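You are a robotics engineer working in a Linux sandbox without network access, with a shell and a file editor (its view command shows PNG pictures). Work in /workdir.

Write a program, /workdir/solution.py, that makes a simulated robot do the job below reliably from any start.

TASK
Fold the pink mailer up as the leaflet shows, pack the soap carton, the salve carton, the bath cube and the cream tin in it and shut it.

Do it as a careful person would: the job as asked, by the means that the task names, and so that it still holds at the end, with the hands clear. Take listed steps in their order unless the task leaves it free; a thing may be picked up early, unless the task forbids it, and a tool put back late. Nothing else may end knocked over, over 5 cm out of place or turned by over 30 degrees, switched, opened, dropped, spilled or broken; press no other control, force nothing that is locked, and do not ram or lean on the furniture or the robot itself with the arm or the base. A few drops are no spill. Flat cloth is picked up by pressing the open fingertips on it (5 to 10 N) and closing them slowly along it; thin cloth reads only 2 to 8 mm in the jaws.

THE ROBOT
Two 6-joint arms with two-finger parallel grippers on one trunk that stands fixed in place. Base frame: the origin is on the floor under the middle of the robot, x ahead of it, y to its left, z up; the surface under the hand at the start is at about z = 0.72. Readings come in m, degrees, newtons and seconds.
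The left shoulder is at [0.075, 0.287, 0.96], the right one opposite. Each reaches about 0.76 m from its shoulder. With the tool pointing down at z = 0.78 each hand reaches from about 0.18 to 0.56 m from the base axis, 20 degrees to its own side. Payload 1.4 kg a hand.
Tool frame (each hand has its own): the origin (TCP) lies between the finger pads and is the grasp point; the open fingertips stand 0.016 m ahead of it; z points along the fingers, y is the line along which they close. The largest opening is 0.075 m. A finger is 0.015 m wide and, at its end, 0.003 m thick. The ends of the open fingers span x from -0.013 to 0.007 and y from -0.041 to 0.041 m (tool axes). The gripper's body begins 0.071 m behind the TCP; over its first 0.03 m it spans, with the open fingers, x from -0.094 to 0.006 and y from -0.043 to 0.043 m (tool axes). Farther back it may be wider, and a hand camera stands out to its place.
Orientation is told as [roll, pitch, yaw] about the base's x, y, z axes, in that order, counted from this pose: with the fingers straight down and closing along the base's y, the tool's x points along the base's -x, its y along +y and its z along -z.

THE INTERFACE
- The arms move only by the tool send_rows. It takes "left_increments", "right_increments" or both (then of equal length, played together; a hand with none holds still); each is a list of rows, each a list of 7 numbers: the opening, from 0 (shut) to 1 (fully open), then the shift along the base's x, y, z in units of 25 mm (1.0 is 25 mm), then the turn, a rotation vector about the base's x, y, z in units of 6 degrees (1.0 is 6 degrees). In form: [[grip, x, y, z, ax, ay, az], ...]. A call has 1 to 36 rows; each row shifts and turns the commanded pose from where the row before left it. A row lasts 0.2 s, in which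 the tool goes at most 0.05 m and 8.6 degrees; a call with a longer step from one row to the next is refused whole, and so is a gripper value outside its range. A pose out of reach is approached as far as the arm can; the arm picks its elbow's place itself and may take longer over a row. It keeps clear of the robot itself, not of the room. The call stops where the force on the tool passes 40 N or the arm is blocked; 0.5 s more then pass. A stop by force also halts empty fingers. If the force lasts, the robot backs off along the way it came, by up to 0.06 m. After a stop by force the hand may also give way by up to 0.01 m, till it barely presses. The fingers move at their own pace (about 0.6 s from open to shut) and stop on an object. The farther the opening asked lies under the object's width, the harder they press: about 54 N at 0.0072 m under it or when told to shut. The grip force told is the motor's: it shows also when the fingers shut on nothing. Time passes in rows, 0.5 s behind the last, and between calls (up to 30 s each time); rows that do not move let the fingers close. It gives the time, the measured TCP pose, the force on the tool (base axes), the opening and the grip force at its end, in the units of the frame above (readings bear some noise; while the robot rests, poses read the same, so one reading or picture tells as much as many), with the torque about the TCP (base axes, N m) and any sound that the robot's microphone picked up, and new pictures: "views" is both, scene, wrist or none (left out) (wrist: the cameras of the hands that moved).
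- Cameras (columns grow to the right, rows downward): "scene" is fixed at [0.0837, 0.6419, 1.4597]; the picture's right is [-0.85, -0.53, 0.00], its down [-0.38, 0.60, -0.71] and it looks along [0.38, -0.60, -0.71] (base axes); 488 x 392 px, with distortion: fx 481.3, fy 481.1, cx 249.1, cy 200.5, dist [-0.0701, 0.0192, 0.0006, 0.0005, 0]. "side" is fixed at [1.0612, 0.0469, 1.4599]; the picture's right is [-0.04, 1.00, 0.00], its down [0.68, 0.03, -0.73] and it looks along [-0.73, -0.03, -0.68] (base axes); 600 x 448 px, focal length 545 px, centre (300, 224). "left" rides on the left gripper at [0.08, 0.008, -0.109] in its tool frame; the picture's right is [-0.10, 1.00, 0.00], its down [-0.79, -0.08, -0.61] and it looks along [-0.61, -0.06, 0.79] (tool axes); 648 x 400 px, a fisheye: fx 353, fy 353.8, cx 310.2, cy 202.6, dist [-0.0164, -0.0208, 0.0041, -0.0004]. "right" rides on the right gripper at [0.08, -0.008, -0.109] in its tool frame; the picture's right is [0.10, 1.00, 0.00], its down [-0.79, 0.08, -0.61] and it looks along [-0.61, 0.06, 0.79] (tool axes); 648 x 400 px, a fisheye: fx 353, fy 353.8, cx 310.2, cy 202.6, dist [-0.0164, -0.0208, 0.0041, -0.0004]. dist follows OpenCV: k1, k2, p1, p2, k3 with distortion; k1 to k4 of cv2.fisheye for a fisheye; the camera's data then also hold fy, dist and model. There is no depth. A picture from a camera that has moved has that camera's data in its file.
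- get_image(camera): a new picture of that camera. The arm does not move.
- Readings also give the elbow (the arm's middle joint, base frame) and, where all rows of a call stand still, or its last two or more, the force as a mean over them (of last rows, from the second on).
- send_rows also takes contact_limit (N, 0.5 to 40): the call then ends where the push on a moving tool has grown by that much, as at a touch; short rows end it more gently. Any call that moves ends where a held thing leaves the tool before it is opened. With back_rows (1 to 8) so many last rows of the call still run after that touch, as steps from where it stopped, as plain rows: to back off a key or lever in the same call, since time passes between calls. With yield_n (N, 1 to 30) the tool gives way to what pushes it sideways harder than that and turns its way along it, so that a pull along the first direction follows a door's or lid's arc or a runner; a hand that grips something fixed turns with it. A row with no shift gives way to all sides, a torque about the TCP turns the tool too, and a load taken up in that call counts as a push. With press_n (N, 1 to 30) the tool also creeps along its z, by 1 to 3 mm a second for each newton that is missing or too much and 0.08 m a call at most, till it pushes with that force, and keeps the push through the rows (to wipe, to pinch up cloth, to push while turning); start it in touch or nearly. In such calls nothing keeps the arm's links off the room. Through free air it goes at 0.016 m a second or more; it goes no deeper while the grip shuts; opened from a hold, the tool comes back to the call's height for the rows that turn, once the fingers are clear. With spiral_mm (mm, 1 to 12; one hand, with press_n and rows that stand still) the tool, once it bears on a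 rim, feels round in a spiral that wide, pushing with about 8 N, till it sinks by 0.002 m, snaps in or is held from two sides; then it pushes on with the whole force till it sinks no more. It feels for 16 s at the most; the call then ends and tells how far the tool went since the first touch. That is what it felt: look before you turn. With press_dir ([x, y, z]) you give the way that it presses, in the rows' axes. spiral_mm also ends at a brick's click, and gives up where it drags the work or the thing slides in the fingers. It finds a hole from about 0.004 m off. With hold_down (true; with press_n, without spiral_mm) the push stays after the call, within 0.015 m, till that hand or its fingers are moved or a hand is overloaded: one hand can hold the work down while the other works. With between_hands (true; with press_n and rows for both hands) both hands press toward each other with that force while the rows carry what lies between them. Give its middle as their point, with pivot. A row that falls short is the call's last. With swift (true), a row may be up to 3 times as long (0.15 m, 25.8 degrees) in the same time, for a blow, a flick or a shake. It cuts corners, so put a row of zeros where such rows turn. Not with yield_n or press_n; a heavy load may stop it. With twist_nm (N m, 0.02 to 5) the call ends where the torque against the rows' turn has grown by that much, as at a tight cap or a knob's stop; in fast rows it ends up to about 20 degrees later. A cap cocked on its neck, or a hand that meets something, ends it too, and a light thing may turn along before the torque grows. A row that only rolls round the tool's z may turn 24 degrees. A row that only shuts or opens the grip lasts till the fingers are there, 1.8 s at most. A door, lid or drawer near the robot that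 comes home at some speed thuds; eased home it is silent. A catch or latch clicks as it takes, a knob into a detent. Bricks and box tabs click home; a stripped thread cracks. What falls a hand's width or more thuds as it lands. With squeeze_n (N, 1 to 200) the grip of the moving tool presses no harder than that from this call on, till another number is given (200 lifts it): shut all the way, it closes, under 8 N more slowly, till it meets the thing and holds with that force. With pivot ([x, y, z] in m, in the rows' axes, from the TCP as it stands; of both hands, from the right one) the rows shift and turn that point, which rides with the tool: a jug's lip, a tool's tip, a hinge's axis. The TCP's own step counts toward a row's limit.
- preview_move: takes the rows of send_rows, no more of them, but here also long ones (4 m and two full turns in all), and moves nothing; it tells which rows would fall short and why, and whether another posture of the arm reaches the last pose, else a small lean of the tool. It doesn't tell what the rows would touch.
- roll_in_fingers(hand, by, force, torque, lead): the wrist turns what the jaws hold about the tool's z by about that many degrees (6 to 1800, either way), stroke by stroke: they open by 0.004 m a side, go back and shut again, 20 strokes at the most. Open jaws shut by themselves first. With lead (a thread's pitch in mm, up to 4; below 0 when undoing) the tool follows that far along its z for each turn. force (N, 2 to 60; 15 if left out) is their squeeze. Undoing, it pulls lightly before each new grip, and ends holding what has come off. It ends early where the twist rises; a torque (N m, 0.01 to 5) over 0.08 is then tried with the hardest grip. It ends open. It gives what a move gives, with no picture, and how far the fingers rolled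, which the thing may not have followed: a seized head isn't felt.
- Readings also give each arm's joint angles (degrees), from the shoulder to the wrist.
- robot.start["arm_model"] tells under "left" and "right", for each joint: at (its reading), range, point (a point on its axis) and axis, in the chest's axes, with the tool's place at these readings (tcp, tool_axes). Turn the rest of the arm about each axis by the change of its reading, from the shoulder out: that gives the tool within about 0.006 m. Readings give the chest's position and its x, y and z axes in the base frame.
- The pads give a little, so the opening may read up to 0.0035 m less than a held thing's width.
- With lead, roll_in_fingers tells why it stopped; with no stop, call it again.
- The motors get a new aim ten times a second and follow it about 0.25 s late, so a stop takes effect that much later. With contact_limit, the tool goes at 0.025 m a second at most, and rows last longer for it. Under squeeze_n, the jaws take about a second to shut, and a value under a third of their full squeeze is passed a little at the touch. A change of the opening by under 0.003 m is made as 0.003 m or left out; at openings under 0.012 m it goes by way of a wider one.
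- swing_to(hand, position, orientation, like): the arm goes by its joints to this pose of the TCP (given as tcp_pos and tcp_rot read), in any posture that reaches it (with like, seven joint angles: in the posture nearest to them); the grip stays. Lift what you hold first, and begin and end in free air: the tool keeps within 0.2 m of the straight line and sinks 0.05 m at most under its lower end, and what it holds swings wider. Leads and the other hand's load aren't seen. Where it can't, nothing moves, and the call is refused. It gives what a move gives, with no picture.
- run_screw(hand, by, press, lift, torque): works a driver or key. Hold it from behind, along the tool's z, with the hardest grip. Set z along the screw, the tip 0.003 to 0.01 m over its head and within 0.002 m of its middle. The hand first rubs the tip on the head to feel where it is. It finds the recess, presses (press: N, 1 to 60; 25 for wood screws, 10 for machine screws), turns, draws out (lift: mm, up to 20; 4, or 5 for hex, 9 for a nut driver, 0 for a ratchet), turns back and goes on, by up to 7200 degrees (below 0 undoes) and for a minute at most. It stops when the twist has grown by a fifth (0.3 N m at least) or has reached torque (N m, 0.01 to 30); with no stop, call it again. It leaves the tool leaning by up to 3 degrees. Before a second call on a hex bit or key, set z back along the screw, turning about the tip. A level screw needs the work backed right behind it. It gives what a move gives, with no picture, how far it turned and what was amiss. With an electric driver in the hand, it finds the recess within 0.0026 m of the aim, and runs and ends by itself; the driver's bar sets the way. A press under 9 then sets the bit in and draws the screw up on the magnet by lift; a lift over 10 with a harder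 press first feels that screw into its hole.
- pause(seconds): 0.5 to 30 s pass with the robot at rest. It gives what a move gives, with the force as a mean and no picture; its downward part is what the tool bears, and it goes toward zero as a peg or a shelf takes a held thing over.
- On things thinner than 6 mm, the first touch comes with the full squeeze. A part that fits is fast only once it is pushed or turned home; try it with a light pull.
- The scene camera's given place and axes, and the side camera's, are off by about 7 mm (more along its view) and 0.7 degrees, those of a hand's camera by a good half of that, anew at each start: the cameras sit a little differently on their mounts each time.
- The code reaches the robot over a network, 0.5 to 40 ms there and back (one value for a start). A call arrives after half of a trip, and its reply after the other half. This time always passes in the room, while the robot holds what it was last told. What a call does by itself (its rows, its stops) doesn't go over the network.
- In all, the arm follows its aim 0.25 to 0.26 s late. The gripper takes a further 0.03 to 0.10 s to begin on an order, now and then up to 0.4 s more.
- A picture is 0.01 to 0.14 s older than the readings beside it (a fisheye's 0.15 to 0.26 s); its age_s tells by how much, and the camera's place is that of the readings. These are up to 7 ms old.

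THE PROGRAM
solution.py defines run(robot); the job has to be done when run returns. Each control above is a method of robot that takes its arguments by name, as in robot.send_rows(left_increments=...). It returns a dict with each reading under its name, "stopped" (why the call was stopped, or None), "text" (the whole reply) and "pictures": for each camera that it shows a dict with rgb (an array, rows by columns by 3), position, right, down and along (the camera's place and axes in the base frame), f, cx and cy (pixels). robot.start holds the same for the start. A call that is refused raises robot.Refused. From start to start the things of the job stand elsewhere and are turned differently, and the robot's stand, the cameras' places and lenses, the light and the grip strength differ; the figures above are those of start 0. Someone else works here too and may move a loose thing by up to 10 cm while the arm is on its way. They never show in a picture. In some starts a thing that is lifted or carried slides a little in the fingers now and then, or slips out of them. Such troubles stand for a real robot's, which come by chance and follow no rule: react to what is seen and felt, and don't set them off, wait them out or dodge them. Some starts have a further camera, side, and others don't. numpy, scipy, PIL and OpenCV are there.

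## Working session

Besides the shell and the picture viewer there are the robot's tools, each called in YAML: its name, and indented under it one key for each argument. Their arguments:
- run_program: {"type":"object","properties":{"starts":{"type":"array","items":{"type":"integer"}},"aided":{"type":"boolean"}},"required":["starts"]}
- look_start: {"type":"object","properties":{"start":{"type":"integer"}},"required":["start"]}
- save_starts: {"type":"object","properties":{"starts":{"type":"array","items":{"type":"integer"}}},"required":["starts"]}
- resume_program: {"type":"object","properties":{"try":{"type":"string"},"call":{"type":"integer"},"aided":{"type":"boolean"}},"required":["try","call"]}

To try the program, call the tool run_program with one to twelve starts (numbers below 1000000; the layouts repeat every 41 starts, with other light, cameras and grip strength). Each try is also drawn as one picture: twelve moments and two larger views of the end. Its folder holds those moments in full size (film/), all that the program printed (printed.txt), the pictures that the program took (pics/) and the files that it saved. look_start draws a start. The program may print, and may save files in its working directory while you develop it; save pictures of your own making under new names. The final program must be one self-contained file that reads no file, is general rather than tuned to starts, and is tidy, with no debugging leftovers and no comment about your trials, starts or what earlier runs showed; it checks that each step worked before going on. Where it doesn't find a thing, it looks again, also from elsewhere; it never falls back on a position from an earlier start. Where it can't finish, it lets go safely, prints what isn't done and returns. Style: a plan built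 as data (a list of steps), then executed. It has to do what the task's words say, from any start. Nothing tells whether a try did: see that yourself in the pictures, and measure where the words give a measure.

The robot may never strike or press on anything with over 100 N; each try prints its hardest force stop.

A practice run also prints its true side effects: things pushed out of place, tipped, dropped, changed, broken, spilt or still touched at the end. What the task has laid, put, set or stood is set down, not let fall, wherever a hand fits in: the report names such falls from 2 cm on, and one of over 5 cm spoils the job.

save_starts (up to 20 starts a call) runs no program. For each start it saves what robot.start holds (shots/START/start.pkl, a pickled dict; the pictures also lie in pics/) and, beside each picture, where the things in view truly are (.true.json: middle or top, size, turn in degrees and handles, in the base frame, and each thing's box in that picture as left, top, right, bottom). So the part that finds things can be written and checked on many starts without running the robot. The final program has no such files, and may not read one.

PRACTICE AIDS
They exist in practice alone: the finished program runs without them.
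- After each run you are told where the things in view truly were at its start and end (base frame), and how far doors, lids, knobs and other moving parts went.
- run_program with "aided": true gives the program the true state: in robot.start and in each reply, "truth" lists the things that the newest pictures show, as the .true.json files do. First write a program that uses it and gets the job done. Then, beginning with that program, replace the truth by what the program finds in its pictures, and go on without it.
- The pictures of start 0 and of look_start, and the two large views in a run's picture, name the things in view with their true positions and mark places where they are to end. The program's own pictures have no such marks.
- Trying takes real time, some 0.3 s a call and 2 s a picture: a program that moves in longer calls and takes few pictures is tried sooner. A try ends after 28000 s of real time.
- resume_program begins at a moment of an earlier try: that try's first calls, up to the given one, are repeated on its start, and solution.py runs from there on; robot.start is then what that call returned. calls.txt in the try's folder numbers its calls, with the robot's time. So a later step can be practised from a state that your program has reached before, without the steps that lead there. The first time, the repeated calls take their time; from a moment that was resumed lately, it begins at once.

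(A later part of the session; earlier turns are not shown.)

```bash
cd /workdir/dev; cat job.py; cat body.py
```

```text
from calib import *

# ---------------------------------------------------------------- the job's state, and looking at it


def tilted(yaw=0, out=0, back=0):
    """A hand that points down with its camera toward -y, turned by yaw, its top then leant toward +x and +y."""
    return turn([-back, out, 0]) @ turn(Z * (90 + yaw)) @ DOWN


def at(point, rotation, tip=(0, 0, 0)):
    """The hand's pose that brings one of its own points to a point."""
    return frame(rotation, np.asarray(point, float) - rotation @ np.asarray(tip, float))


def moved(pose, x=0, y=0, z=0):
    return frame(origin=(x, y, z)) @ pose


def drawn_back(pose, by):
    return pose @ frame(origin=-by * Z)


def load(*force):
    """A waypoint that only changes the push."""
    return None, None, force


def jaws(opening):
    """A waypoint that only changes the opening."""
    return None, opening


LID_ROOM = block((-150, 150), (-170, 200), (0, 215), step=25)
SPRUNG_BACK = 55  # A side that is not yet rolled in does not stay up any higher.


class Job:
    """The robot, and what it knows of the things on the table."""

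    rehearsing = False

    def __init__(self, robot):
        self.robot, self.body = robot, Body(robot)
        cameras = {name: inverse(TABLE) @ camera_pose(picture) for name, picture in robot.start['pictures'].items()}
        self.fixed = {name: pose for name, pose in cameras.items() if name not in HANDS}
        self.casts = {name: cast_of(robot.start['pictures'][name], pose) for name, pose in cameras.items()}
        self.calibrated = False
        self.mailer, self.items, self.packed, self.fallen = None, {}, [], set()
        self.near, self.far, self.right, self.left = 100.0, 900.0, -650.0, 650.0
        self.keep_free = np.zeros((0, 2))
        self.watching = {}

    def require(self, condition, complaint):
        if not condition:
            raise Trouble(complaint)

    def move(self, paths, **options):
        for hand in paths:
            self.watching.pop(hand.name, None)
        return self.body.move(paths, **options)

    def pause(self, seconds):
        self.body.take(self.robot.pause(seconds=seconds))

    def obstacles(self, but=None):
        wall = block((self.far, self.far), (self.right, self.left), (0, 300), step=20)
        things = [self.mailer, *(item for name, item in self.items.items() if name != but),
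                  *(item.changed(self.mailer.pose @ item.pose) for item in self.packed)]
        return np.concatenate([wall + np.outer(wall[:, 2], X) / 5, *(thing.points for thing in things)])

    def travel(self, hand, pose, opening, speed=40.0, wait=0, but=None, held=None):
        way = self.body.find_way(hand, pose, held or opening, self.obstacles(but))
        hand.trim = 0.0
        self.move({hand: [(step, opening, np.zeros(6)) for step in way]}, speed=speed, wait=wait)

    def view(self, camera):
        picture = self.robot.get_image(camera=camera)['pictures'][camera]
        hand = self.body.hands.get(camera)
        balls = np.concatenate([arm.shape(arm.pose, arm.width) for arm in self.body.hands.values() if arm is not hand])
        balls = balls[(balls[:, 3] > 0) | (np.arange(len(balls)) % 5 == 0)]
        if hand:
            doubt = np.array([1.2, 0.3]) * (1 + np.linalg.norm(hand.force[:3]) / 4) if self.calibrated else (30, 5)
        else:
            doubt = (0.7, 0.1) if self.calibrated else (7, 0.7)
        view = View(picture, hand.pose @ hand.camera if hand else self.fixed[camera], doubt, balls, hand, self.casts[camera])
        view.screen = self.mailer
        return view

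    def views(self, hands):
        return [self.view(camera) for camera in (*(hand.name for hand in hands), *self.fixed)]

    def watch_pose(self, hand):
        """A pose beside the mailer, clear of its lid's swing, from which the hand's camera sees much of it."""
        picture, centre = self.robot.start['pictures'][hand.name], self.mailer.pose[:3, 3]
        options = []
        for heading, far, height, lean in itertools.product((55, 70, 85, 100), (200, 240), (130, 170), (15, 25, 35)):
            swing = turn(Z * hand.side * heading)
            pose = frame(swing @ turn(-Y * lean) @ DOWN, centre + swing @ [-far, 0, height])
            if hand.margin(pose) > 8:
                column, row = project(picture, pose @ hand.camera, self.mailer.points[::10]).T
                seen = np.mean((row > 0) & (row < 200) & (column > 0) & (column < 648))
                options.append((seen - far / 2000 + self.body.draw.normal(0, 0.01), pose))
        for free in (LID_ROOM, LID_ROOM[:0]):
            things = cKDTree(np.r_[self.obstacles(), carry(self.mailer.pose, free)])
            for _, pose in sorted(options, key=lambda option: -option[0]):
                if self.body.room(hand, pose, 0, things) > 22:
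                    return pose
        raise Trouble(f'there is no place for the {hand.name} hand to watch from')

    def stand_back(self, *hands):
        """Brings the hands to where they watch the mailer."""
        for hand in hands:
            then = self.watching.get(hand.name)
            if then is None or offset(then, self.mailer.pose, 200) > 20:
                self.travel(hand, self.watch_pose(hand), 0, wait=1)
                self.watching[hand.name] = self.mailer.pose
            if not hand.aim_is_sure:
                self.body.renew_aim(hand)

    def look(self, hands, loose=None):
        """Finds the mailer anew; loose has the greatest angles of unknown creases. Gives how far it was off, and the views."""
        views, before, loose = self.views(hands), self.mailer, dict(loose or {})
        for name in HANDS:
            if name + ' outer' in loose and before.angles[name + ' top'] < 30:
                loose[name + ' outer'] = SPRUNG_BACK
        locked = ('front', 'back') if before.angles['left inner'] > 80 else ()
        found = follow(before, views, loose, locked)[0]
        right, wrong = agreement(found, views)
        creeping = [crease for crease in ('front', 'back', 'lid') if before.angles[crease] > 8 and crease not in locked]
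        self.mailer = before.changed(found.pose, {crease: found.angles[crease] for crease in (*loose, *creeping)})
        self.require(right > 4 * wrong + 2000, 'the mailer is not seen well')
        return offset(found.pose, before.pose), views

    def confirm(self, hand):
        """Makes sure that the mailer is still in its place, now that a hand has come near."""
        before = self.mailer
        self.require(self.look([hand])[0] < 12, 'the mailer has moved')
        self.mailer = self.mailer.changed(blend(before.pose, self.mailer.pose, 0.5))

    def survey(self, loose=None):
        hands = list(self.body.hands.values())
        self.stand_back(*hands)
        return self.look(hands, loose)[1]

    def on_mat(self, margin=0):
        x, y = GROUND[..., 0], GROUND[..., 1]
        return (x > self.near + margin) & (x < self.far - margin) & (y > self.right + margin) & (y < self.left - margin)

    def find_item(self, name, views, allowed):
        return find_item(name, FORMS[name] if name in self.fallen else FORMS[name][:1], views, allowed & self.on_mat(-40))

    def find_items(self, views, names):
        """Looks for these items all over the table; gives the names of those that do not show."""
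        found = {name: self.find_item(name, views, True) for name in names}
        self.items.update({name: item for name, item in found.items() if item})
        return [name for name, item in found.items() if not item]

    def view_tray(self, hand, x):
        """A view down into the tray, between the open fingers."""
        self.travel(hand, self.mailer.pose @ at((x, -52, 100), tilted(0, 0, -4)), OPEN, wait=1)
        return self.view(hand.name)

    def seek_items(self, names):
        """Looks for these items in the tray and from above either side of the table, till all are found."""
        hands, views = list(self.body.hands.values()), []
        self.stand_back(*hands)
        for hand in hands if self.mailer.angles['left top'] > 60 else ():
            with contextlib.suppress(Trouble):
                views.append(self.view_tray(hand, 35 * hand.side))
                self.stand_back(hand)
        for aside, ahead in ((300, 360), (420, 430), (220, 450), (380, 280)):
            for hand in hands:
                with contextlib.suppress(Trouble):
                    self.travel(hand, frame(turn(-Y * 10) @ DOWN, (ahead, -hand.side * aside, 150)), OPEN, wait=1)
                    views.append(self.view(hand.name))
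            missing = self.find_items(views + self.views([]), names)
            if not missing:
                return
        raise Trouble(f'the {" and the ".join(missing)} cannot be found')

    def calibration_poses(self, hand):
        """Poses of many kinds from which the hand's camera sees a good part of the flat blank."""
        picture, centre = self.robot.start['pictures'][hand.name], self.mailer.pose[:3, 3]
        things, draw = cKDTree(self.obstacles()), self.body.draw
        for _ in range(4000):
            rotation = turn([hand.side * draw.uniform(-15, 55), draw.uniform(-35, 15), 0]) @ turn(
                Z * hand.side * draw.uniform(-70, 110)) @ DOWN
            pose = frame(rotation, centre + draw.uniform([-120, -50, 65], [100, 200, 170]) * [1, -hand.side, 1])
            if hand.margin(pose) > 8 and pose[0, 3] < centre[0] + 100:
                column, row = project(picture, pose @ hand.camera, carry(self.mailer.pose, BLANK.rim)).T
                seen = (row > 0) & (row < 240) & (column > 0) & (column < 648)
                if seen.mean() > 0.5 and np.ptp(BLANK.rim[seen, 0]) > 300 and self.body.room(hand, pose, OPEN, things) > 55:
                    yield pose

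    def get_bearings(self):
        """Finds the blank, works out the errors of arms and cameras from pictures of it, and maps the table."""
        hands, stiff = list(self.body.hands.values()), np.r_[30, 30, 10, np.full(len(BLANK.creases), 0.01)]
        self.calibrated = False
        views = self.views(hands)
        self.mailer = fit(search(Thing('mailer', BLANK, np.eye(4)), views, range(-180, 180, 5)), views, stiff, WIDE)[0]
        self.far = self.mailer.pose[0, 3] + 290
        shots = []

        def note(view, camera):
            located = locate_camera(view, self.mailer)
            if located:
                shots.append((camera, view, view.hand.joints if view.hand else view.pose, *located))

        for view, camera in zip(views, (*HANDS, *self.fixed)):
            note(view, camera)
        for hand, other in (hands, hands[::-1]):
            self.stand_back(other)
            for pose in itertools.islice(self.calibration_poses(hand), 22):
                if sum(shot[0] == hand.name for shot in shots) < 11:
                    with contextlib.suppress(Trouble):
                        self.travel(hand, pose, OPEN, wait=1)
                        note(self.view(hand.name), hand.name)
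        self.stand_back(*hands)
        for camera in (*HANDS, *self.fixed):
            note(self.view(camera), camera)
        self.require(all(sum(shot[0] == name for shot in shots) > 5 for name in HANDS), 'the blank is not seen well')
        motion, miss = calibrate(hands, [(view.hand, *rest) for _, view, *rest in shots])
        for hand in hands:
            hand.goal = hand.pose_at(hand.wanted)
        self.mailer = self.mailer.changed(motion @ self.mailer.pose)
        self.require(miss < 1.2, 'the pictures of the blank do not agree')
        located = {}
        for camera, view, _, pose, _ in shots:
            view.pose, view.doubt = motion @ pose, (1.2, 0.3)
            located[camera] = view.pose
        self.fixed = {camera: located[camera] for camera in self.fixed if camera in located}
        self.calibrated = True
        views = [shot[1] for shot in shots]
        self.near, self.far, self.right, self.left = map_table(views, self.mailer)
        missing = self.find_items(views, GOODS)
        if missing:
            self.seek_items(missing)

    def let_go(self, first='right'):
        """One hand after the other takes its push off, opens and draws back from whatever it touches."""
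        for hand in sorted(self.body.hands.values(), key=lambda hand: hand.name != first):
            if hand.name not in self.watching:
                opening = min(OPEN, hand.width + (0 if hand.width < 1.2 else 30 if hand.width < 20 else 10))
                for point in ((hand.pose, None, np.zeros(6)), jaws(opening)):
                    with contextlib.suppress(Trouble):
                        self.move({hand: [point]}, wait=2, squeeze_n=200)
                for pose in (moved(drawn_back(hand.goal, 75), z=10), moved(hand.goal, z=75), drawn_back(hand.goal, 35)):
                    with contextlib.suppress(Trouble):
                        self.move({hand: [pose]}, speed=10, wait=1)
                        break
                with contextlib.suppress(Trouble):
                    self.move({hand: [moved(hand.goal, z=35)]}, speed=12, wait=1)


class Side:
    """One hand at its side of the mailer. Poses are given as for the right side and are mirrored for the left."""

    def __init__(self, job, name):
        self.job, self.name, self.hand = job, name, job.body.hands[name]
        self.mirror, self.mirror_tool = np.diag([self.hand.side, 1, 1, 1]), np.diag([1, self.hand.side, 1, 1])

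    @property
    def other(self):
        return Side(self.job, HANDS[self.name == 'left'])

    @property
    def axes(self):
        return (self.job.mailer.pose @ self.mirror)[:3, :3]

    @property
    def here(self):
        return self.mirror @ inverse(self.job.mailer.pose) @ self.hand.goal @ self.mirror_tool

    @property
    def actual(self):
        pose = self.hand.goal if self.job.rehearsing else self.hand.pose
        return self.mirror @ inverse(self.job.mailer.pose) @ pose @ self.mirror_tool

    def world(self, pose):
        return self.job.mailer.pose @ self.mirror @ pose @ self.mirror_tool

    def crease(self, name):
        return name if name in BLANK.creases else f'{self.name} {name}'

    def angle(self, name):
        return self.job.mailer.angles[self.crease(name)]

    def expect(self, angles):
        self.job.mailer = self.job.mailer.changed(angles={self.crease(name): angle for name, angle in angles.items()})

    def go(self, *waypoints, **options):
        """Moves through waypoints: poses, or (pose, opening, push) with None for what stays."""
        path = []
        for point in waypoints:
            pose, opening, force = ((point if isinstance(point, tuple) else (point,)) + (None, None))[:3]
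            if force is not None:
                force = (np.r_[force, np.zeros(6)][:6].reshape(2, 3) @ self.axes.T * [[1], [self.hand.side]]).ravel()
            path.append((None if pose is None else self.world(pose), opening, force))
        return self.job.move({self.hand: path}, **options)

    def approach(self, pose, opening, confirm=False):
< truncated lines 303-397 >
..."""A step did not go as planned."""


def block(*spans, step=14.0):
    """Points on the faces of a box."""
    axes = [np.linspace(a, b, math.ceil((b - a) / step) + 1) for a, b in spans]
    grid = np.stack(np.meshgrid(*axes), -1).reshape(-1, 3)
    return grid[np.any([(grid[:, i] == a) | (grid[:, i] == b) for i, (a, b) in enumerate(spans)], 0)]


def finger_points(opening):
    points = []
    for depth in (0, 7, 15, 25, 35, 43, 50, 57, 63):
        low, high, thick = (np.interp(depth, FINGER[:, 0], FINGER[:, i]) for i in (1, 2, 3))
        for x in np.linspace(low, high, 3 + depth // 15):
            points += [(x, s * (opening / 2 + y), -depth) for s in (1, -1) for y in (0, thick)]
    return np.array(points)


@functools.lru_cache(maxsize=None)
def hand_shape(opening, side):
    """Balls (x, y, z, radius) that stand for the gripper, in the frame of its tips."""
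    wide = 30 + opening / 2
    points = np.concatenate([finger_points(opening), block((-94, 10), (-wide, wide), (-80, -68), step=20),
                             block((-94, 6), (-43, 43), (-102, -80), step=20)])
    balls = [(-44, 0, -depth, 31) for depth in (120, 140, 160, 185)] + [(-80, 0, -112, 18), (86, -8 * side, -138, 19)]
    balls += [(x, -8 * side, -138, 7) for x in range(-10, 70, 10)]
    return np.concatenate([np.c_[points, np.zeros(len(points))], balls])


def gap(first, second):
    return (cdist(first[:, :3], second[:, :3]) - first[:, 3:] - second[:, 3]).min()


class Hand:
    """One arm with what is known of its errors, and what it was last told."""

    burden, aim_is_sure, trim = None, True, 0.0

    def __init__(self, name, start):
        self.name = name
        self.side = 1 if name == 'right' else -1
        self.arm = Arm(start['arm_model'][name], np.array(start['chest position']))
        self.mount = inverse(tool_pose(start, name) @ TIPS) @ camera_pose(start['pictures'][name])
        self.way = np.zeros(6)
        self.force = np.zeros(6)
        self.set_errors(np.zeros(18))
        self.read(start)
        self.aim = tool_pose(start, name)
        self.goal, self.opening = self.pose, min(OPEN, self.width)
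        self.wanted = self.joints

    def set_errors(self, errors):
        """Offsets of the joints, of the camera on the hand and of the arm's foot: six numbers each."""
        self.errors = errors
        self.offsets = errors[:6] * [0, 1, 1, 1, 1, 1]
        foot = frame(origin=self.arm.points[0])
        self.base = inverse(TABLE) @ foot @ nudge(errors[12:]) @ inverse(foot)
        self.camera = self.mount @ nudge(errors[6:12])

    def read(self, reply):
        self.joints = self.arm.joints(tool_pose(reply, self.name))
        self.width = 1000 * reply[self.name + '_grip_width']

    def pose_at(self, joints):
        return self.base @ self.arm.chain(joints + self.offsets)[0] @ TIPS

    @property
    def pose(self):
        return self.pose_at(self.joints)

    @property
    def lag(self):
        return np.linalg.norm((self.pose - self.goal)[:3, 3])

    @property
    def grip(self):
        return min(1.0, max(0.0, float(self.opening) / OPEN))

    @property
    def holds(self):
        return self.width > (self.burden.width - 6 if self.burden else 1.2)

    def joints_for(self, pose):
        joints = self.arm.joints(inverse(self.base) @ pose @ inverse(TIPS))
        return None if joints is None else joints - self.offsets

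    def margin(self, pose):
        return self.arm.margin(self.joints_for(pose))

    def spare(self, pose, opening):
        """How far the arm keeps from its limits (degrees) and from the robot's body (mm), whichever is less."""
        margin = self.margin(pose) - 1
        return margin if margin < -10 else min(margin, self.body_gap(self.shape(pose, opening)))

    def reaches(self, pose, opening, spare=0):
        return self.spare(pose, opening) >= spare

    def body_gap(self, shape):
        """What is left of the room that the robot keeps between the arm and its trunk, and the hand and its shoulder."""
        beyond, hand = shape[:, [0, 2]] - TRUNK, shape[:-ARM_BALLS]
        trunk = np.linalg.norm(np.maximum(beyond, 0), axis=1) + np.minimum(beyond.max(1), 0) - shape[:, 3]
        shoulder = cdist(carry(self.base, self.arm.points[:2]), hand[:, :3]) - hand[:, 3]
        return min(trunk.min() - 12, shoulder.min() - 70)

    def shape(self, pose, opening):
        """Balls that stand for the hand and its arm, in the world."""
        hand = hand_shape(2 * round(float(opening) / 2), self.side)
        tool, points, _ = self.arm.chain(self.joints_for(pose) + self.offsets)
        _, shoulder, elbow, wrist, yoke, _ = carry(self.base, points)
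        centre = carry(self.base @ tool, self.arm.centre)
        links = [np.c_[np.linspace(shoulder, elbow, 8), np.full(8, 36)], np.c_[np.linspace(elbow, wrist, 9), np.full(9, 36)],
                 [(*wrist, 45), (*(centre + 65 * unit(yoke - centre)), 37), (*(wrist + centre) / 2, 36)],
                 [(*pose[:3, 3], self.burden.radius if self.burden else 0)]]
        return np.concatenate([np.c_[carry(pose, hand[:, :3]), hand[:, 3]], *links])

    def levers(self, joints):
        """The joints' torques for a unit push of the tips along, and a unit twist about, each of the world's axes."""
        tool, points, axes = self.arm.chain(joints)
        return np.c_[np.cross(axes, (tool @ TIPS)[:3, 3] - points) / 1000, axes]

    def lacking(self):
        """The further push at the tips that would make up for the joints' lag."""
        give = np.degrees(self.levers(self.joints)[:, :3] / STIFFNESS[:, None])
        return np.linalg.solve(give.T @ give + 0.004 * np.eye(3), give.T @ (self.wanted - self.joints))

    def take_up_lag(self):
        """Leads the joints from now on by what they have fallen short."""
        self.trim = np.clip(self.trim + 0.9 * (self.wanted - self.joints), -1.5, 1.5)

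    def aim_for(self, pose, opening, force):
        """What to tell the arm to bring the tips to a pose and push there: led ahead by the joints' friction and give."""
        joints = self.joints_for(pose)
        self.way = np.clip(self.way + (joints - self.wanted) / 0.03, -1, 1)
        lead = self.trim + FRICTION * self.way + np.degrees(self.levers(joints) @ force / STIFFNESS)
        self.wanted, self.goal, self.opening, self.force = joints, pose, opening, force
        return self.arm.chain(joints + lead)[0], self.grip

    def step_to(self, aim):
        """The shift and turn to a new aim, in the units of a row."""
        step = np.r_[(aim - self.aim)[:3, 3] / 25, turn_of(aim[:3, :3] @ self.aim[:3, :3].T) / 6]
        self.aim = aim
        return step


class Body:
    """Both hands."""

    def __init__(self, robot):
        self.robot = robot
        self.hands = {name: Hand(name, robot.start) for name in HANDS}
        self.left, self.right = self.hands.values()
        self.reply, self.clicks, self.draw = robot.start, 0, np.random.default_rng(0)

    def lay_out(self, paths, speed):
        """Cuts paths of (pose, opening, force) into steps of one row, the same number for each hand."""
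        steps = {hand: [(hand.goal, hand.opening, hand.force)] for hand in paths}
        for index in range(max(map(len, paths.values()))):
            legs, count = {}, 1
            for hand, path in paths.items():
                begin = steps[hand][-1]
                point = path[index] if index < len(path) else begin
                point = point if isinstance(point, tuple) else (point,)
                end = tuple(old if new is None else np.asarray(new, float)
                            for old, new in zip(begin, point + (None, None)))
                far = np.linalg.norm((end[0] - begin[0])[:3, 3]) / speed
                round_ = np.linalg.norm(turn_of(end[0][:3, :3] @ begin[0][:3, :3].T)) / min(8.0, 2 + speed / 4)
                count = max(count, math.ceil(max(far, round_, np.linalg.norm((end[2] - begin[2]) * [1, 1, 1, 5, 5, 5]) / 4)))
                legs[hand] = begin, end
            for hand, (begin, end) in legs.items():
                for share in np.arange(1, count + 1) / count:
                    steps[hand].append((blend(begin[0], end[0], share), begin[1] + share * (end[1] - begin[1]),
                                        begin[2] + share * (end[2] - begin[2])))
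        return {hand: list_[1:] for hand, list_ in steps.items()}

    def check(self, steps):
        """Raises where a hand would not reach, or the arms would meet."""
        for hand, list_ in steps.items():
            least = min(0, hand.spare(hand.goal, hand.opening) - 0.5)
            for pose, opening, _ in list_:
                if not hand.reaches(pose, opening, least):
                    raise Trouble(f'the {hand.name} hand cannot reach {pose[:3, 3].round()}')
        shapes = {hand: hand.shape(hand.goal, hand.opening) for hand in self.hands.values()}
        least = min(8.0, gap(*shapes.values()) - 1)
        for index in range(len(next(iter(steps.values())))):
            shapes.update({hand: hand.shape(*list_[index][:2]) for hand, list_ in steps.items()})
            if gap(*shapes.values()) < least:
                raise Trouble('the arms would meet')

    def move(self, paths, speed=30.0, wait=0, **options):
        steps = self.lay_out(paths, speed)
        self.check(steps)
        aims = [{hand: hand.aim_for(*step) for hand, step in zip(steps, together)} for together in zip(*steps.values())]
        aims += aims[-1:] * wait
        idle = {hand: (hand.aim, hand.grip) for hand in self.hands.values() if hand not in paths}
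        for _ in range(6):
            aims = self.play(aims, options)
            if not aims:
                return
            if idle:
                self.play([idle], {})
        raise Trouble('the fingers keep catching on something')

    def play(self, aims, options):
        """Sends the aims as rows. Gives those that are left if the fingers' loss of a passing touch has stopped them."""
        rows = []
        for index, together in enumerate(aims):
            new = {hand: (grip, hand.step_to(aim)) for hand, (aim, grip) in together.items()}
            parts = math.ceil(max(max(np.linalg.norm(step[:3]) / 1.95, np.linalg.norm(step[3:]) / 1.4, 1e-9)
                                  for _, step in new.values()))
            rows += [(index, {hand: [grip, *(step / parts).tolist()] for hand, (grip, step) in new.items()})] * parts
        for first in range(0, len(rows), 36):
            call, before = rows[first:first + 36], self.reply
            reply = self.robot.send_rows(views='none', **options,
                                         **{hand.name + '_increments': [row[hand] for _, row in call] for hand in aims[0]})
            self.take(reply)
            if reply['stopped'] or any('out of reach' in key for key in reply):
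                halted = list(self.hands.values() if reply['stopped'] else aims[0])
                for hand in halted:
                    hand.aim, hand.aim_is_sure = tool_pose(reply if hand in aims[0] else before, hand.name), False
                lost = re.search(r'row (\d+) \((left|right) hand.*held thing left', str(reply['stopped']))
                if lost:
                    index, hand = call[min(int(lost[1]), len(call)) - 1][0], self.hands[lost[2]]
                    if aims[index].get(hand, (None, hand.grip))[1] > 0 or hand.holds:
                        return aims[index:]
                for hand in halted:
                    hand.goal, hand.wanted, hand.force = hand.pose, hand.joints, np.zeros(6)
                raise Trouble(f'a move was stopped: {reply["stopped"] or "out of reach"}')
        return []

    def renew_aim(self, hand):
        """Rows count from the robot's own aim, which a stop leaves a little uncertain; a swing on the spot sets it anew."""
        angles = Rotation.from_matrix(hand.aim[:3, :3] @ DOWN).as_euler('xyz', degrees=True)
        with contextlib.suppress(self.robot.Refused):
            self.take(self.robot.swing_to(hand=hand.name, position=(hand.aim[:3, 3] / 1000).tolist(),
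                                          orientation=angles.tolist(), like=list(self.reply[hand.name + '_joint angles'])))
            hand.aim_is_sure = True

    def route(self, hand, poses):
        """Poses along a way through these, on which the joints turn evenly; None where one is out of reach."""
        if min(map(hand.margin, poses[1:])) < 1:
            return None
        way = []
        for a, b in zip(poses, poses[1:]):
            first, last = hand.joints_for(a), hand.joints_for(b)
            count = math.ceil(max(np.linalg.norm((b - a)[:3, 3]) / 30, np.abs(last - first).max() / 6, 1e-9))
            way += [hand.pose_at(first + share * (last - first)) for share in np.arange(1, count + 1) / count] + [b]
        return way

    def room(self, hand, pose, opening, things):
        """How far the hand and its arm keep from the things, the table, the trunk and the other arm."""
        shape = hand.shape(pose, opening)
        other = self.left if hand is self.right else self.right
        near = things.query(shape[:, :3], distance_upper_bound=100)[0]
        return min((near - shape[:, 3]).min(), (shape[:, 2] - shape[:, 3]).min(), hand.body_gap(shape), pose[0, 3] - TRUNK[0] - 15,
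                   gap(shape, other.shape(other.goal, other.opening)) - 6)

    def find_way(self, hand, pose, opening, points):
        """A clear way to a pose: straight, over the top, or round by poses drawn at random."""
        def raised(base, height, aside=0):
            return frame(base[:3, :3], [base[0, 3], base[1, 3] - hand.side * aside, max(height, base[2, 3])])

        def detours():
            yield []
            for aside in (0, 60, 120):
                for height in (70, 110, 150, 200):
                    yield [raised(here, height, aside), raised(pose, height, aside)]
            for _ in range(150):
                yield [frame(turn(draw.normal(0, 12, 3)) @ end[:3, :3], end[:3, 3] + draw.normal([-30, -40 * hand.side, 60], 45))
                       for end in (here, pose)]

        if hand.margin(pose) < 1:
            raise Trouble(f'the {hand.name} hand cannot reach {pose[:3, 3].round()}')
        here, things, draw = hand.goal, cKDTree(points), self.draw
        ends = [(end, self.room(hand, end, opening, things) - 1.5) for end in (here, pose)]
        for between in detours():
            way = self.route(hand, [here, *between, pose])
            if way and all(self.room(hand, step, opening, things) >= min(
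                    18, *(room + np.linalg.norm((step - end)[:3, 3]) / 8 for end, room in ends))
                    for step in way[len(way) // 2::4] + way):
                return way
        raise Trouble(f'no clear way for the {hand.name} hand to {pose[:3, 3].round()}')

    def take(self, reply):
        self.reply = reply
        self.clicks += str(reply.get('heard')).count('click')
        for hand in self.hands.values():
            hand.read(reply)
```

```bash
cd /workdir/dev; sed -n 300,380p job.py; sed -n 1,25p body.py; cat things.py
```

```text
        return self.job.move({self.hand: path}, **options)

    def approach(self, pose, opening, confirm=False):
        """Travels to a pose by a clear way. With confirm it then makes sure that the mailer is still in its place."""
        self.job.travel(self.hand, self.world(pose), opening, wait=int(confirm))
        if confirm:
            self.job.confirm(self.hand)

    def track(self, poses, most=9.0, within=5.0):
        """Goes from pose to pose and pushes as much harder as it takes to get there."""
        force = self.axes.T @ self.hand.force[:3]
        for pose in poses:
            for _ in range(3):
                self.go((pose, None, force), speed=7)
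                force = force + 0.9 * self.axes.T @ self.hand.lacking()
                force *= min(1, most / (np.linalg.norm(force) + 1e-9))
                if self.hand.lag < within:
                    break


def thinned(points):
    return 10.0 * np.unique(np.round(points / 10), axis=0)


class Rehearsal(Job):
    """A stand-in for the job that only notes, in the mailer's frame, the poses that actions take and the room they need."""

    rehearsing = True

    def __init__(self, job):
        self.__dict__.update(job.__dict__)
        self.body = copy.copy(job.body)
        self.body.hands = {name: copy.copy(hand) for name, hand in job.body.hands.items()}
        self.poses, self.room = [], np.zeros((0, 3))

    def move(self, paths, **options):
        room = [self.room, carry(inverse(self.mailer.pose), self.mailer.points)]
        for hand, path in paths.items():
            for pose, opening, _ in path:
                hand.width = hand.opening = hand.opening if opening is None else opening
                if pose is not None:
                    hand.goal, local = pose, inverse(self.mailer.pose) @ pose
                    self.poses.append((hand, local, hand.opening))
                    balls = hand_shape(2 * round(hand.opening / 2), hand.side)
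                    room += [carry(local, balls[:, :3]) + np.outer(balls[:, 3], way) for way in (X, -X, Y, -Y, -Z)]
        self.room = thinned(np.concatenate(room))
        return {}

    def travel(self, hand, pose, opening, **options):
        self.move({hand: [(pose, opening, None)]})

    def look(self, hands, loose=None):
        return 0, []

    def skip(self, *_):
        pass

    require = stand_back = survey = pause = skip

    def slack(self, stance, floor=0.0):
        """What is to spare, roughly in degrees, with the mailer at that pose; the count ends once it is under floor."""
        room = carry(stance, self.room)
        least = min((stance[0, 3] - self.near + 20) / 3, (self.far - (room[:, 0] - room[:, 2] / 5).max()) / 3)
        for index, (hand, local, opening) in enumerate(self.poses):
            pose = stance @ local
            least = min(least, hand.margin(pose), (pose[0, 3] - self.near + 42) / 3 if pose[2, 3] < 12 else 99)
            if least >= floor and pose[0, 3] < 420:
                least = min(least, hand.body_gap(hand.shape(pose, opening)) / 1.5)
            if least < floor:
                self.poses.insert(0, self.poses.pop(index))
                break
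        return least

    def footprint(self, stance):
        return carry(stance, self.room[self.room[:, 2] < 40])[:, :2]
from kin import *
from scipy.spatial import cKDTree
from scipy.spatial.distance import cdist

# ---------------------------------------------------------------- moving the hands
# Poses are those of the point between the fingers' ends, with the tool's axes, in
# the world: the base's frame, raised to the table.

HANDS = ('left', 'right')
TABLE = frame(origin=(0, 0, 720))
TIPS = frame(origin=(0, 0, 15.5))
OPEN = 75.0
TRUNK = np.array([155.0, 131.0])
ARM_BALLS = 21
STIFFNESS = np.array([78.0, 78.0, 78.0, 10.0, 10.0, 10.0])
FRICTION = np.array([0.25, 0.76, 0.28, 0.15, 0.34, 0.35])


FINGER = np.array([(0, -6, 6, 2.5), (15, -19, 7, 5), (35, -37, 8, 10), (50, -53, 9, 17), (63, -84, 10, 28)], float)


class Trouble(Exception):
    """A step did not go as planned."""


from geo import *

# ---------------------------------------------------------------- the things
# The mailer's frame: the origin is on the table under the middle of the bottom,
# x points to its right side, y to its back, z up.

CARD = 2.7


def mirrored(half):
    return half + [(-x, y) for x, y in reversed(half) if x]


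def arc(x, y, radius, begin, end, count=5):
    return [(x + radius * math.cos(a), y + radius * math.sin(a)) for a in np.radians(np.linspace(begin, end, count))]


def die_cut():
    """Panels as name: (parent, point of the crease, its axis, outline in the flat blank)."""
    panels = {
        'bottom': (None, (0, 0), Z, mirrored([(98.3, -54), (98.3, 54)])),
        'front': ('bottom', (0, -54), -X, mirrored(arc(0, -112, 11, 90, 0) + [(95, -112), (95, -54)])),
        'back': ('bottom', (0, 54), X, mirrored([(95, 54), (95, 111.7)])),
        'lid': ('back', (0, 111.7), X, mirrored([(87, 111.7), (87, 216.2)])),
        'tuck': ('lid', (0, 216.2), X, mirrored([(82, 216.2)] + arc(64, 249.3, 18, 0, 90))),
    }
    ear = [(95, 57), (145, 57), (145, 96), (120, 110), (95, 110)]
    wing = [(87, 115), (103, 119), (118, 131), (130, 147.5), (136, 161), (136, 192), (87, 211)]
    inner = [(163, 51), (219.7, 50), (219.7, 39), (222.3, 37), (222.3, 20), (219.7, 18)]
    inner += [(x, -y) for x, y in reversed(inner)]
    for side, s in (('right ', 1), ('left ', -1)):
        def own(points, sy=1):
            return [(s * x, sy * y) for x, y in points]
        panels.update({
            side + 'front ear': ('front', (s * 95, 0), -s * Y, own(ear, -1)),
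            side + 'back ear': ('back', (s * 95, 0), -s * Y, own(ear)),
            side + 'outer': ('bottom', (s * 98.3, 0), -s * Y,
                             own([(98.3, -55.3), (156.3, -55.3), (156.3, 55.3), (98.3, 55.3)])),
            side + 'top': (side + 'outer', (s * 156.3, 0), -s * Y, own([(156.3, -51), (163, -51), (163, 51), (156.3, 51)])),
            side + 'inner': (side + 'top', (s * 163, 0), -s * Y, own(inner)),
            side + 'wing': ('lid', (s * 87, 0), -s * Y, own(wing)),
        })
    return panels


def round_about(outline, step):
    """Evenly spaced points along an outline, and its direction at each."""
    corners, points, along = np.array(outline, float), [], []
    for a, b in zip(corners, np.roll(corners, -1, 0)):
        count = max(1, round(np.linalg.norm(b - a) / step))
        points += [a + (b - a) * index / count for index in range(count)]
        along += [(b - a) / count] * count
    return np.array(points), np.array(along)


def lifted(points, height):
    return np.c_[points, np.full(len(points), height)]


class Form:
    """Hinged slabs of one thickness, with points on their rims, round their faces and all over them."""

    def __init__(self, parts, thickness):
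        self.parts, self.thickness = parts, thickness
        rims, self.faces, clouds = [], [], []
        for index, (_, _, _, outline) in enumerate(parts.values()):
            ring, along = round_about(outline, 5.0)
            for height in (0, thickness):
                rims.append(np.c_[lifted(ring + along / 2, height), lifted(unit(along), 0),
                                  lifted(np.full(len(ring), thickness - 2 * height), index)])
            layers = np.linspace(0, thickness, 3 + int(thickness / 2))
            self.faces += [(index, lifted(round_about(outline, 12.0)[0], height)) for height in layers]
            rims += [np.array([[*corner, height, *Z, 0, index]]) for corner in outline for height in layers[2:-2:2]]
            contour = np.array(outline, np.float32)
            inner = [(x, y) for x in np.arange(ring[:, 0].min() + 3, ring[:, 0].max(), 7.0)
                     for y in np.arange(ring[:, 1].min() + 3, ring[:, 1].max(), 7.0)
                     if cv2.pointPolygonTest(contour, (x, y), False) > 0]
            clouds.append(lifted(lifted(np.r_[inner, ring], thickness - CARD / 2), index))
        rims, clouds = np.concatenate(rims), np.concatenate(clouds)
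        self.rim, self.along, self.across, self.rim_part = rims[:, :3], rims[:, 3:6], rims[:, 6], rims[:, 7].astype(int)
        self.cloud, self.cloud_part = clouds[:, :3], clouds[:, 3].astype(int)
        self.loops = np.concatenate([loop for _, loop in self.faces])
        self.loop_part = np.concatenate([[index] * len(loop) for index, loop in self.faces])
        self.loop_ends = np.cumsum([len(loop) for _, loop in self.faces])[:-1]
        self.creases = list(parts)[1:]
        self.carries = np.array([[crease in self.line(name) for crease in self.creases] for name in parts], bool)

    def line(self, name):
        """A part and all that it hangs on."""
        return [name] + self.line(self.parts[name][0]) if name else []

    def poses(self, angles):
        """The motion of each part out of the flat form."""
        poses = {}
        for name, (parent, point, axis, _) in self.parts.items():
            poses[name] = poses[parent] @ about((*point, CARD / 2), axis * angles.get(name, 0)) if parent else np.eye(4)
        return poses


BLANK = Form(die_cut(), CARD)


def solid(length, width, height):
    """A block, or with no width a round tin."""
    outline = mirrored([(length / 2, -width / 2), (length / 2, width / 2)]) if width else arc(0, 0, length / 2, 15, 360, 24)
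    form = Form({'body': (None, (0, 0), Z, outline)}, height)
    form.width, form.radius = width or length, math.hypot(length, width) / 2
    form.period = 15 if not width else 90 if width == length else 180
    return form


def on_table(x, y, yaw, z=0.0):
    return frame(turn(Z * yaw), (x, y, z))


def yaw_of(pose):
    return math.degrees(math.atan2(pose[1, 0], pose[0, 0]))


class Thing:
    """Where a thing is thought to be, and how far its creases are bent."""

    def __init__(self, name, form, pose, angles=None):
        self.name, self.form, self.pose = name, form, pose
        self.angles = dict.fromkeys(form.creases, 0.0) | (angles or {})

    def changed(self, pose=None, angles=None):
        return Thing(self.name, self.form, self.pose if pose is None else pose, self.angles | (angles or {}))

    def part_poses(self):
        return self.pose @ np.array(list(self.form.poses(self.angles).values()))

    def place(self, points, parts):
        poses = self.part_poses[parts]
        return np.einsum('nij,nj->ni', poses[:, :3, :3], points) + poses[:, :3, 3]

    def points(self):
        return self.place(self.form.cloud, self.form.cloud_part)
```

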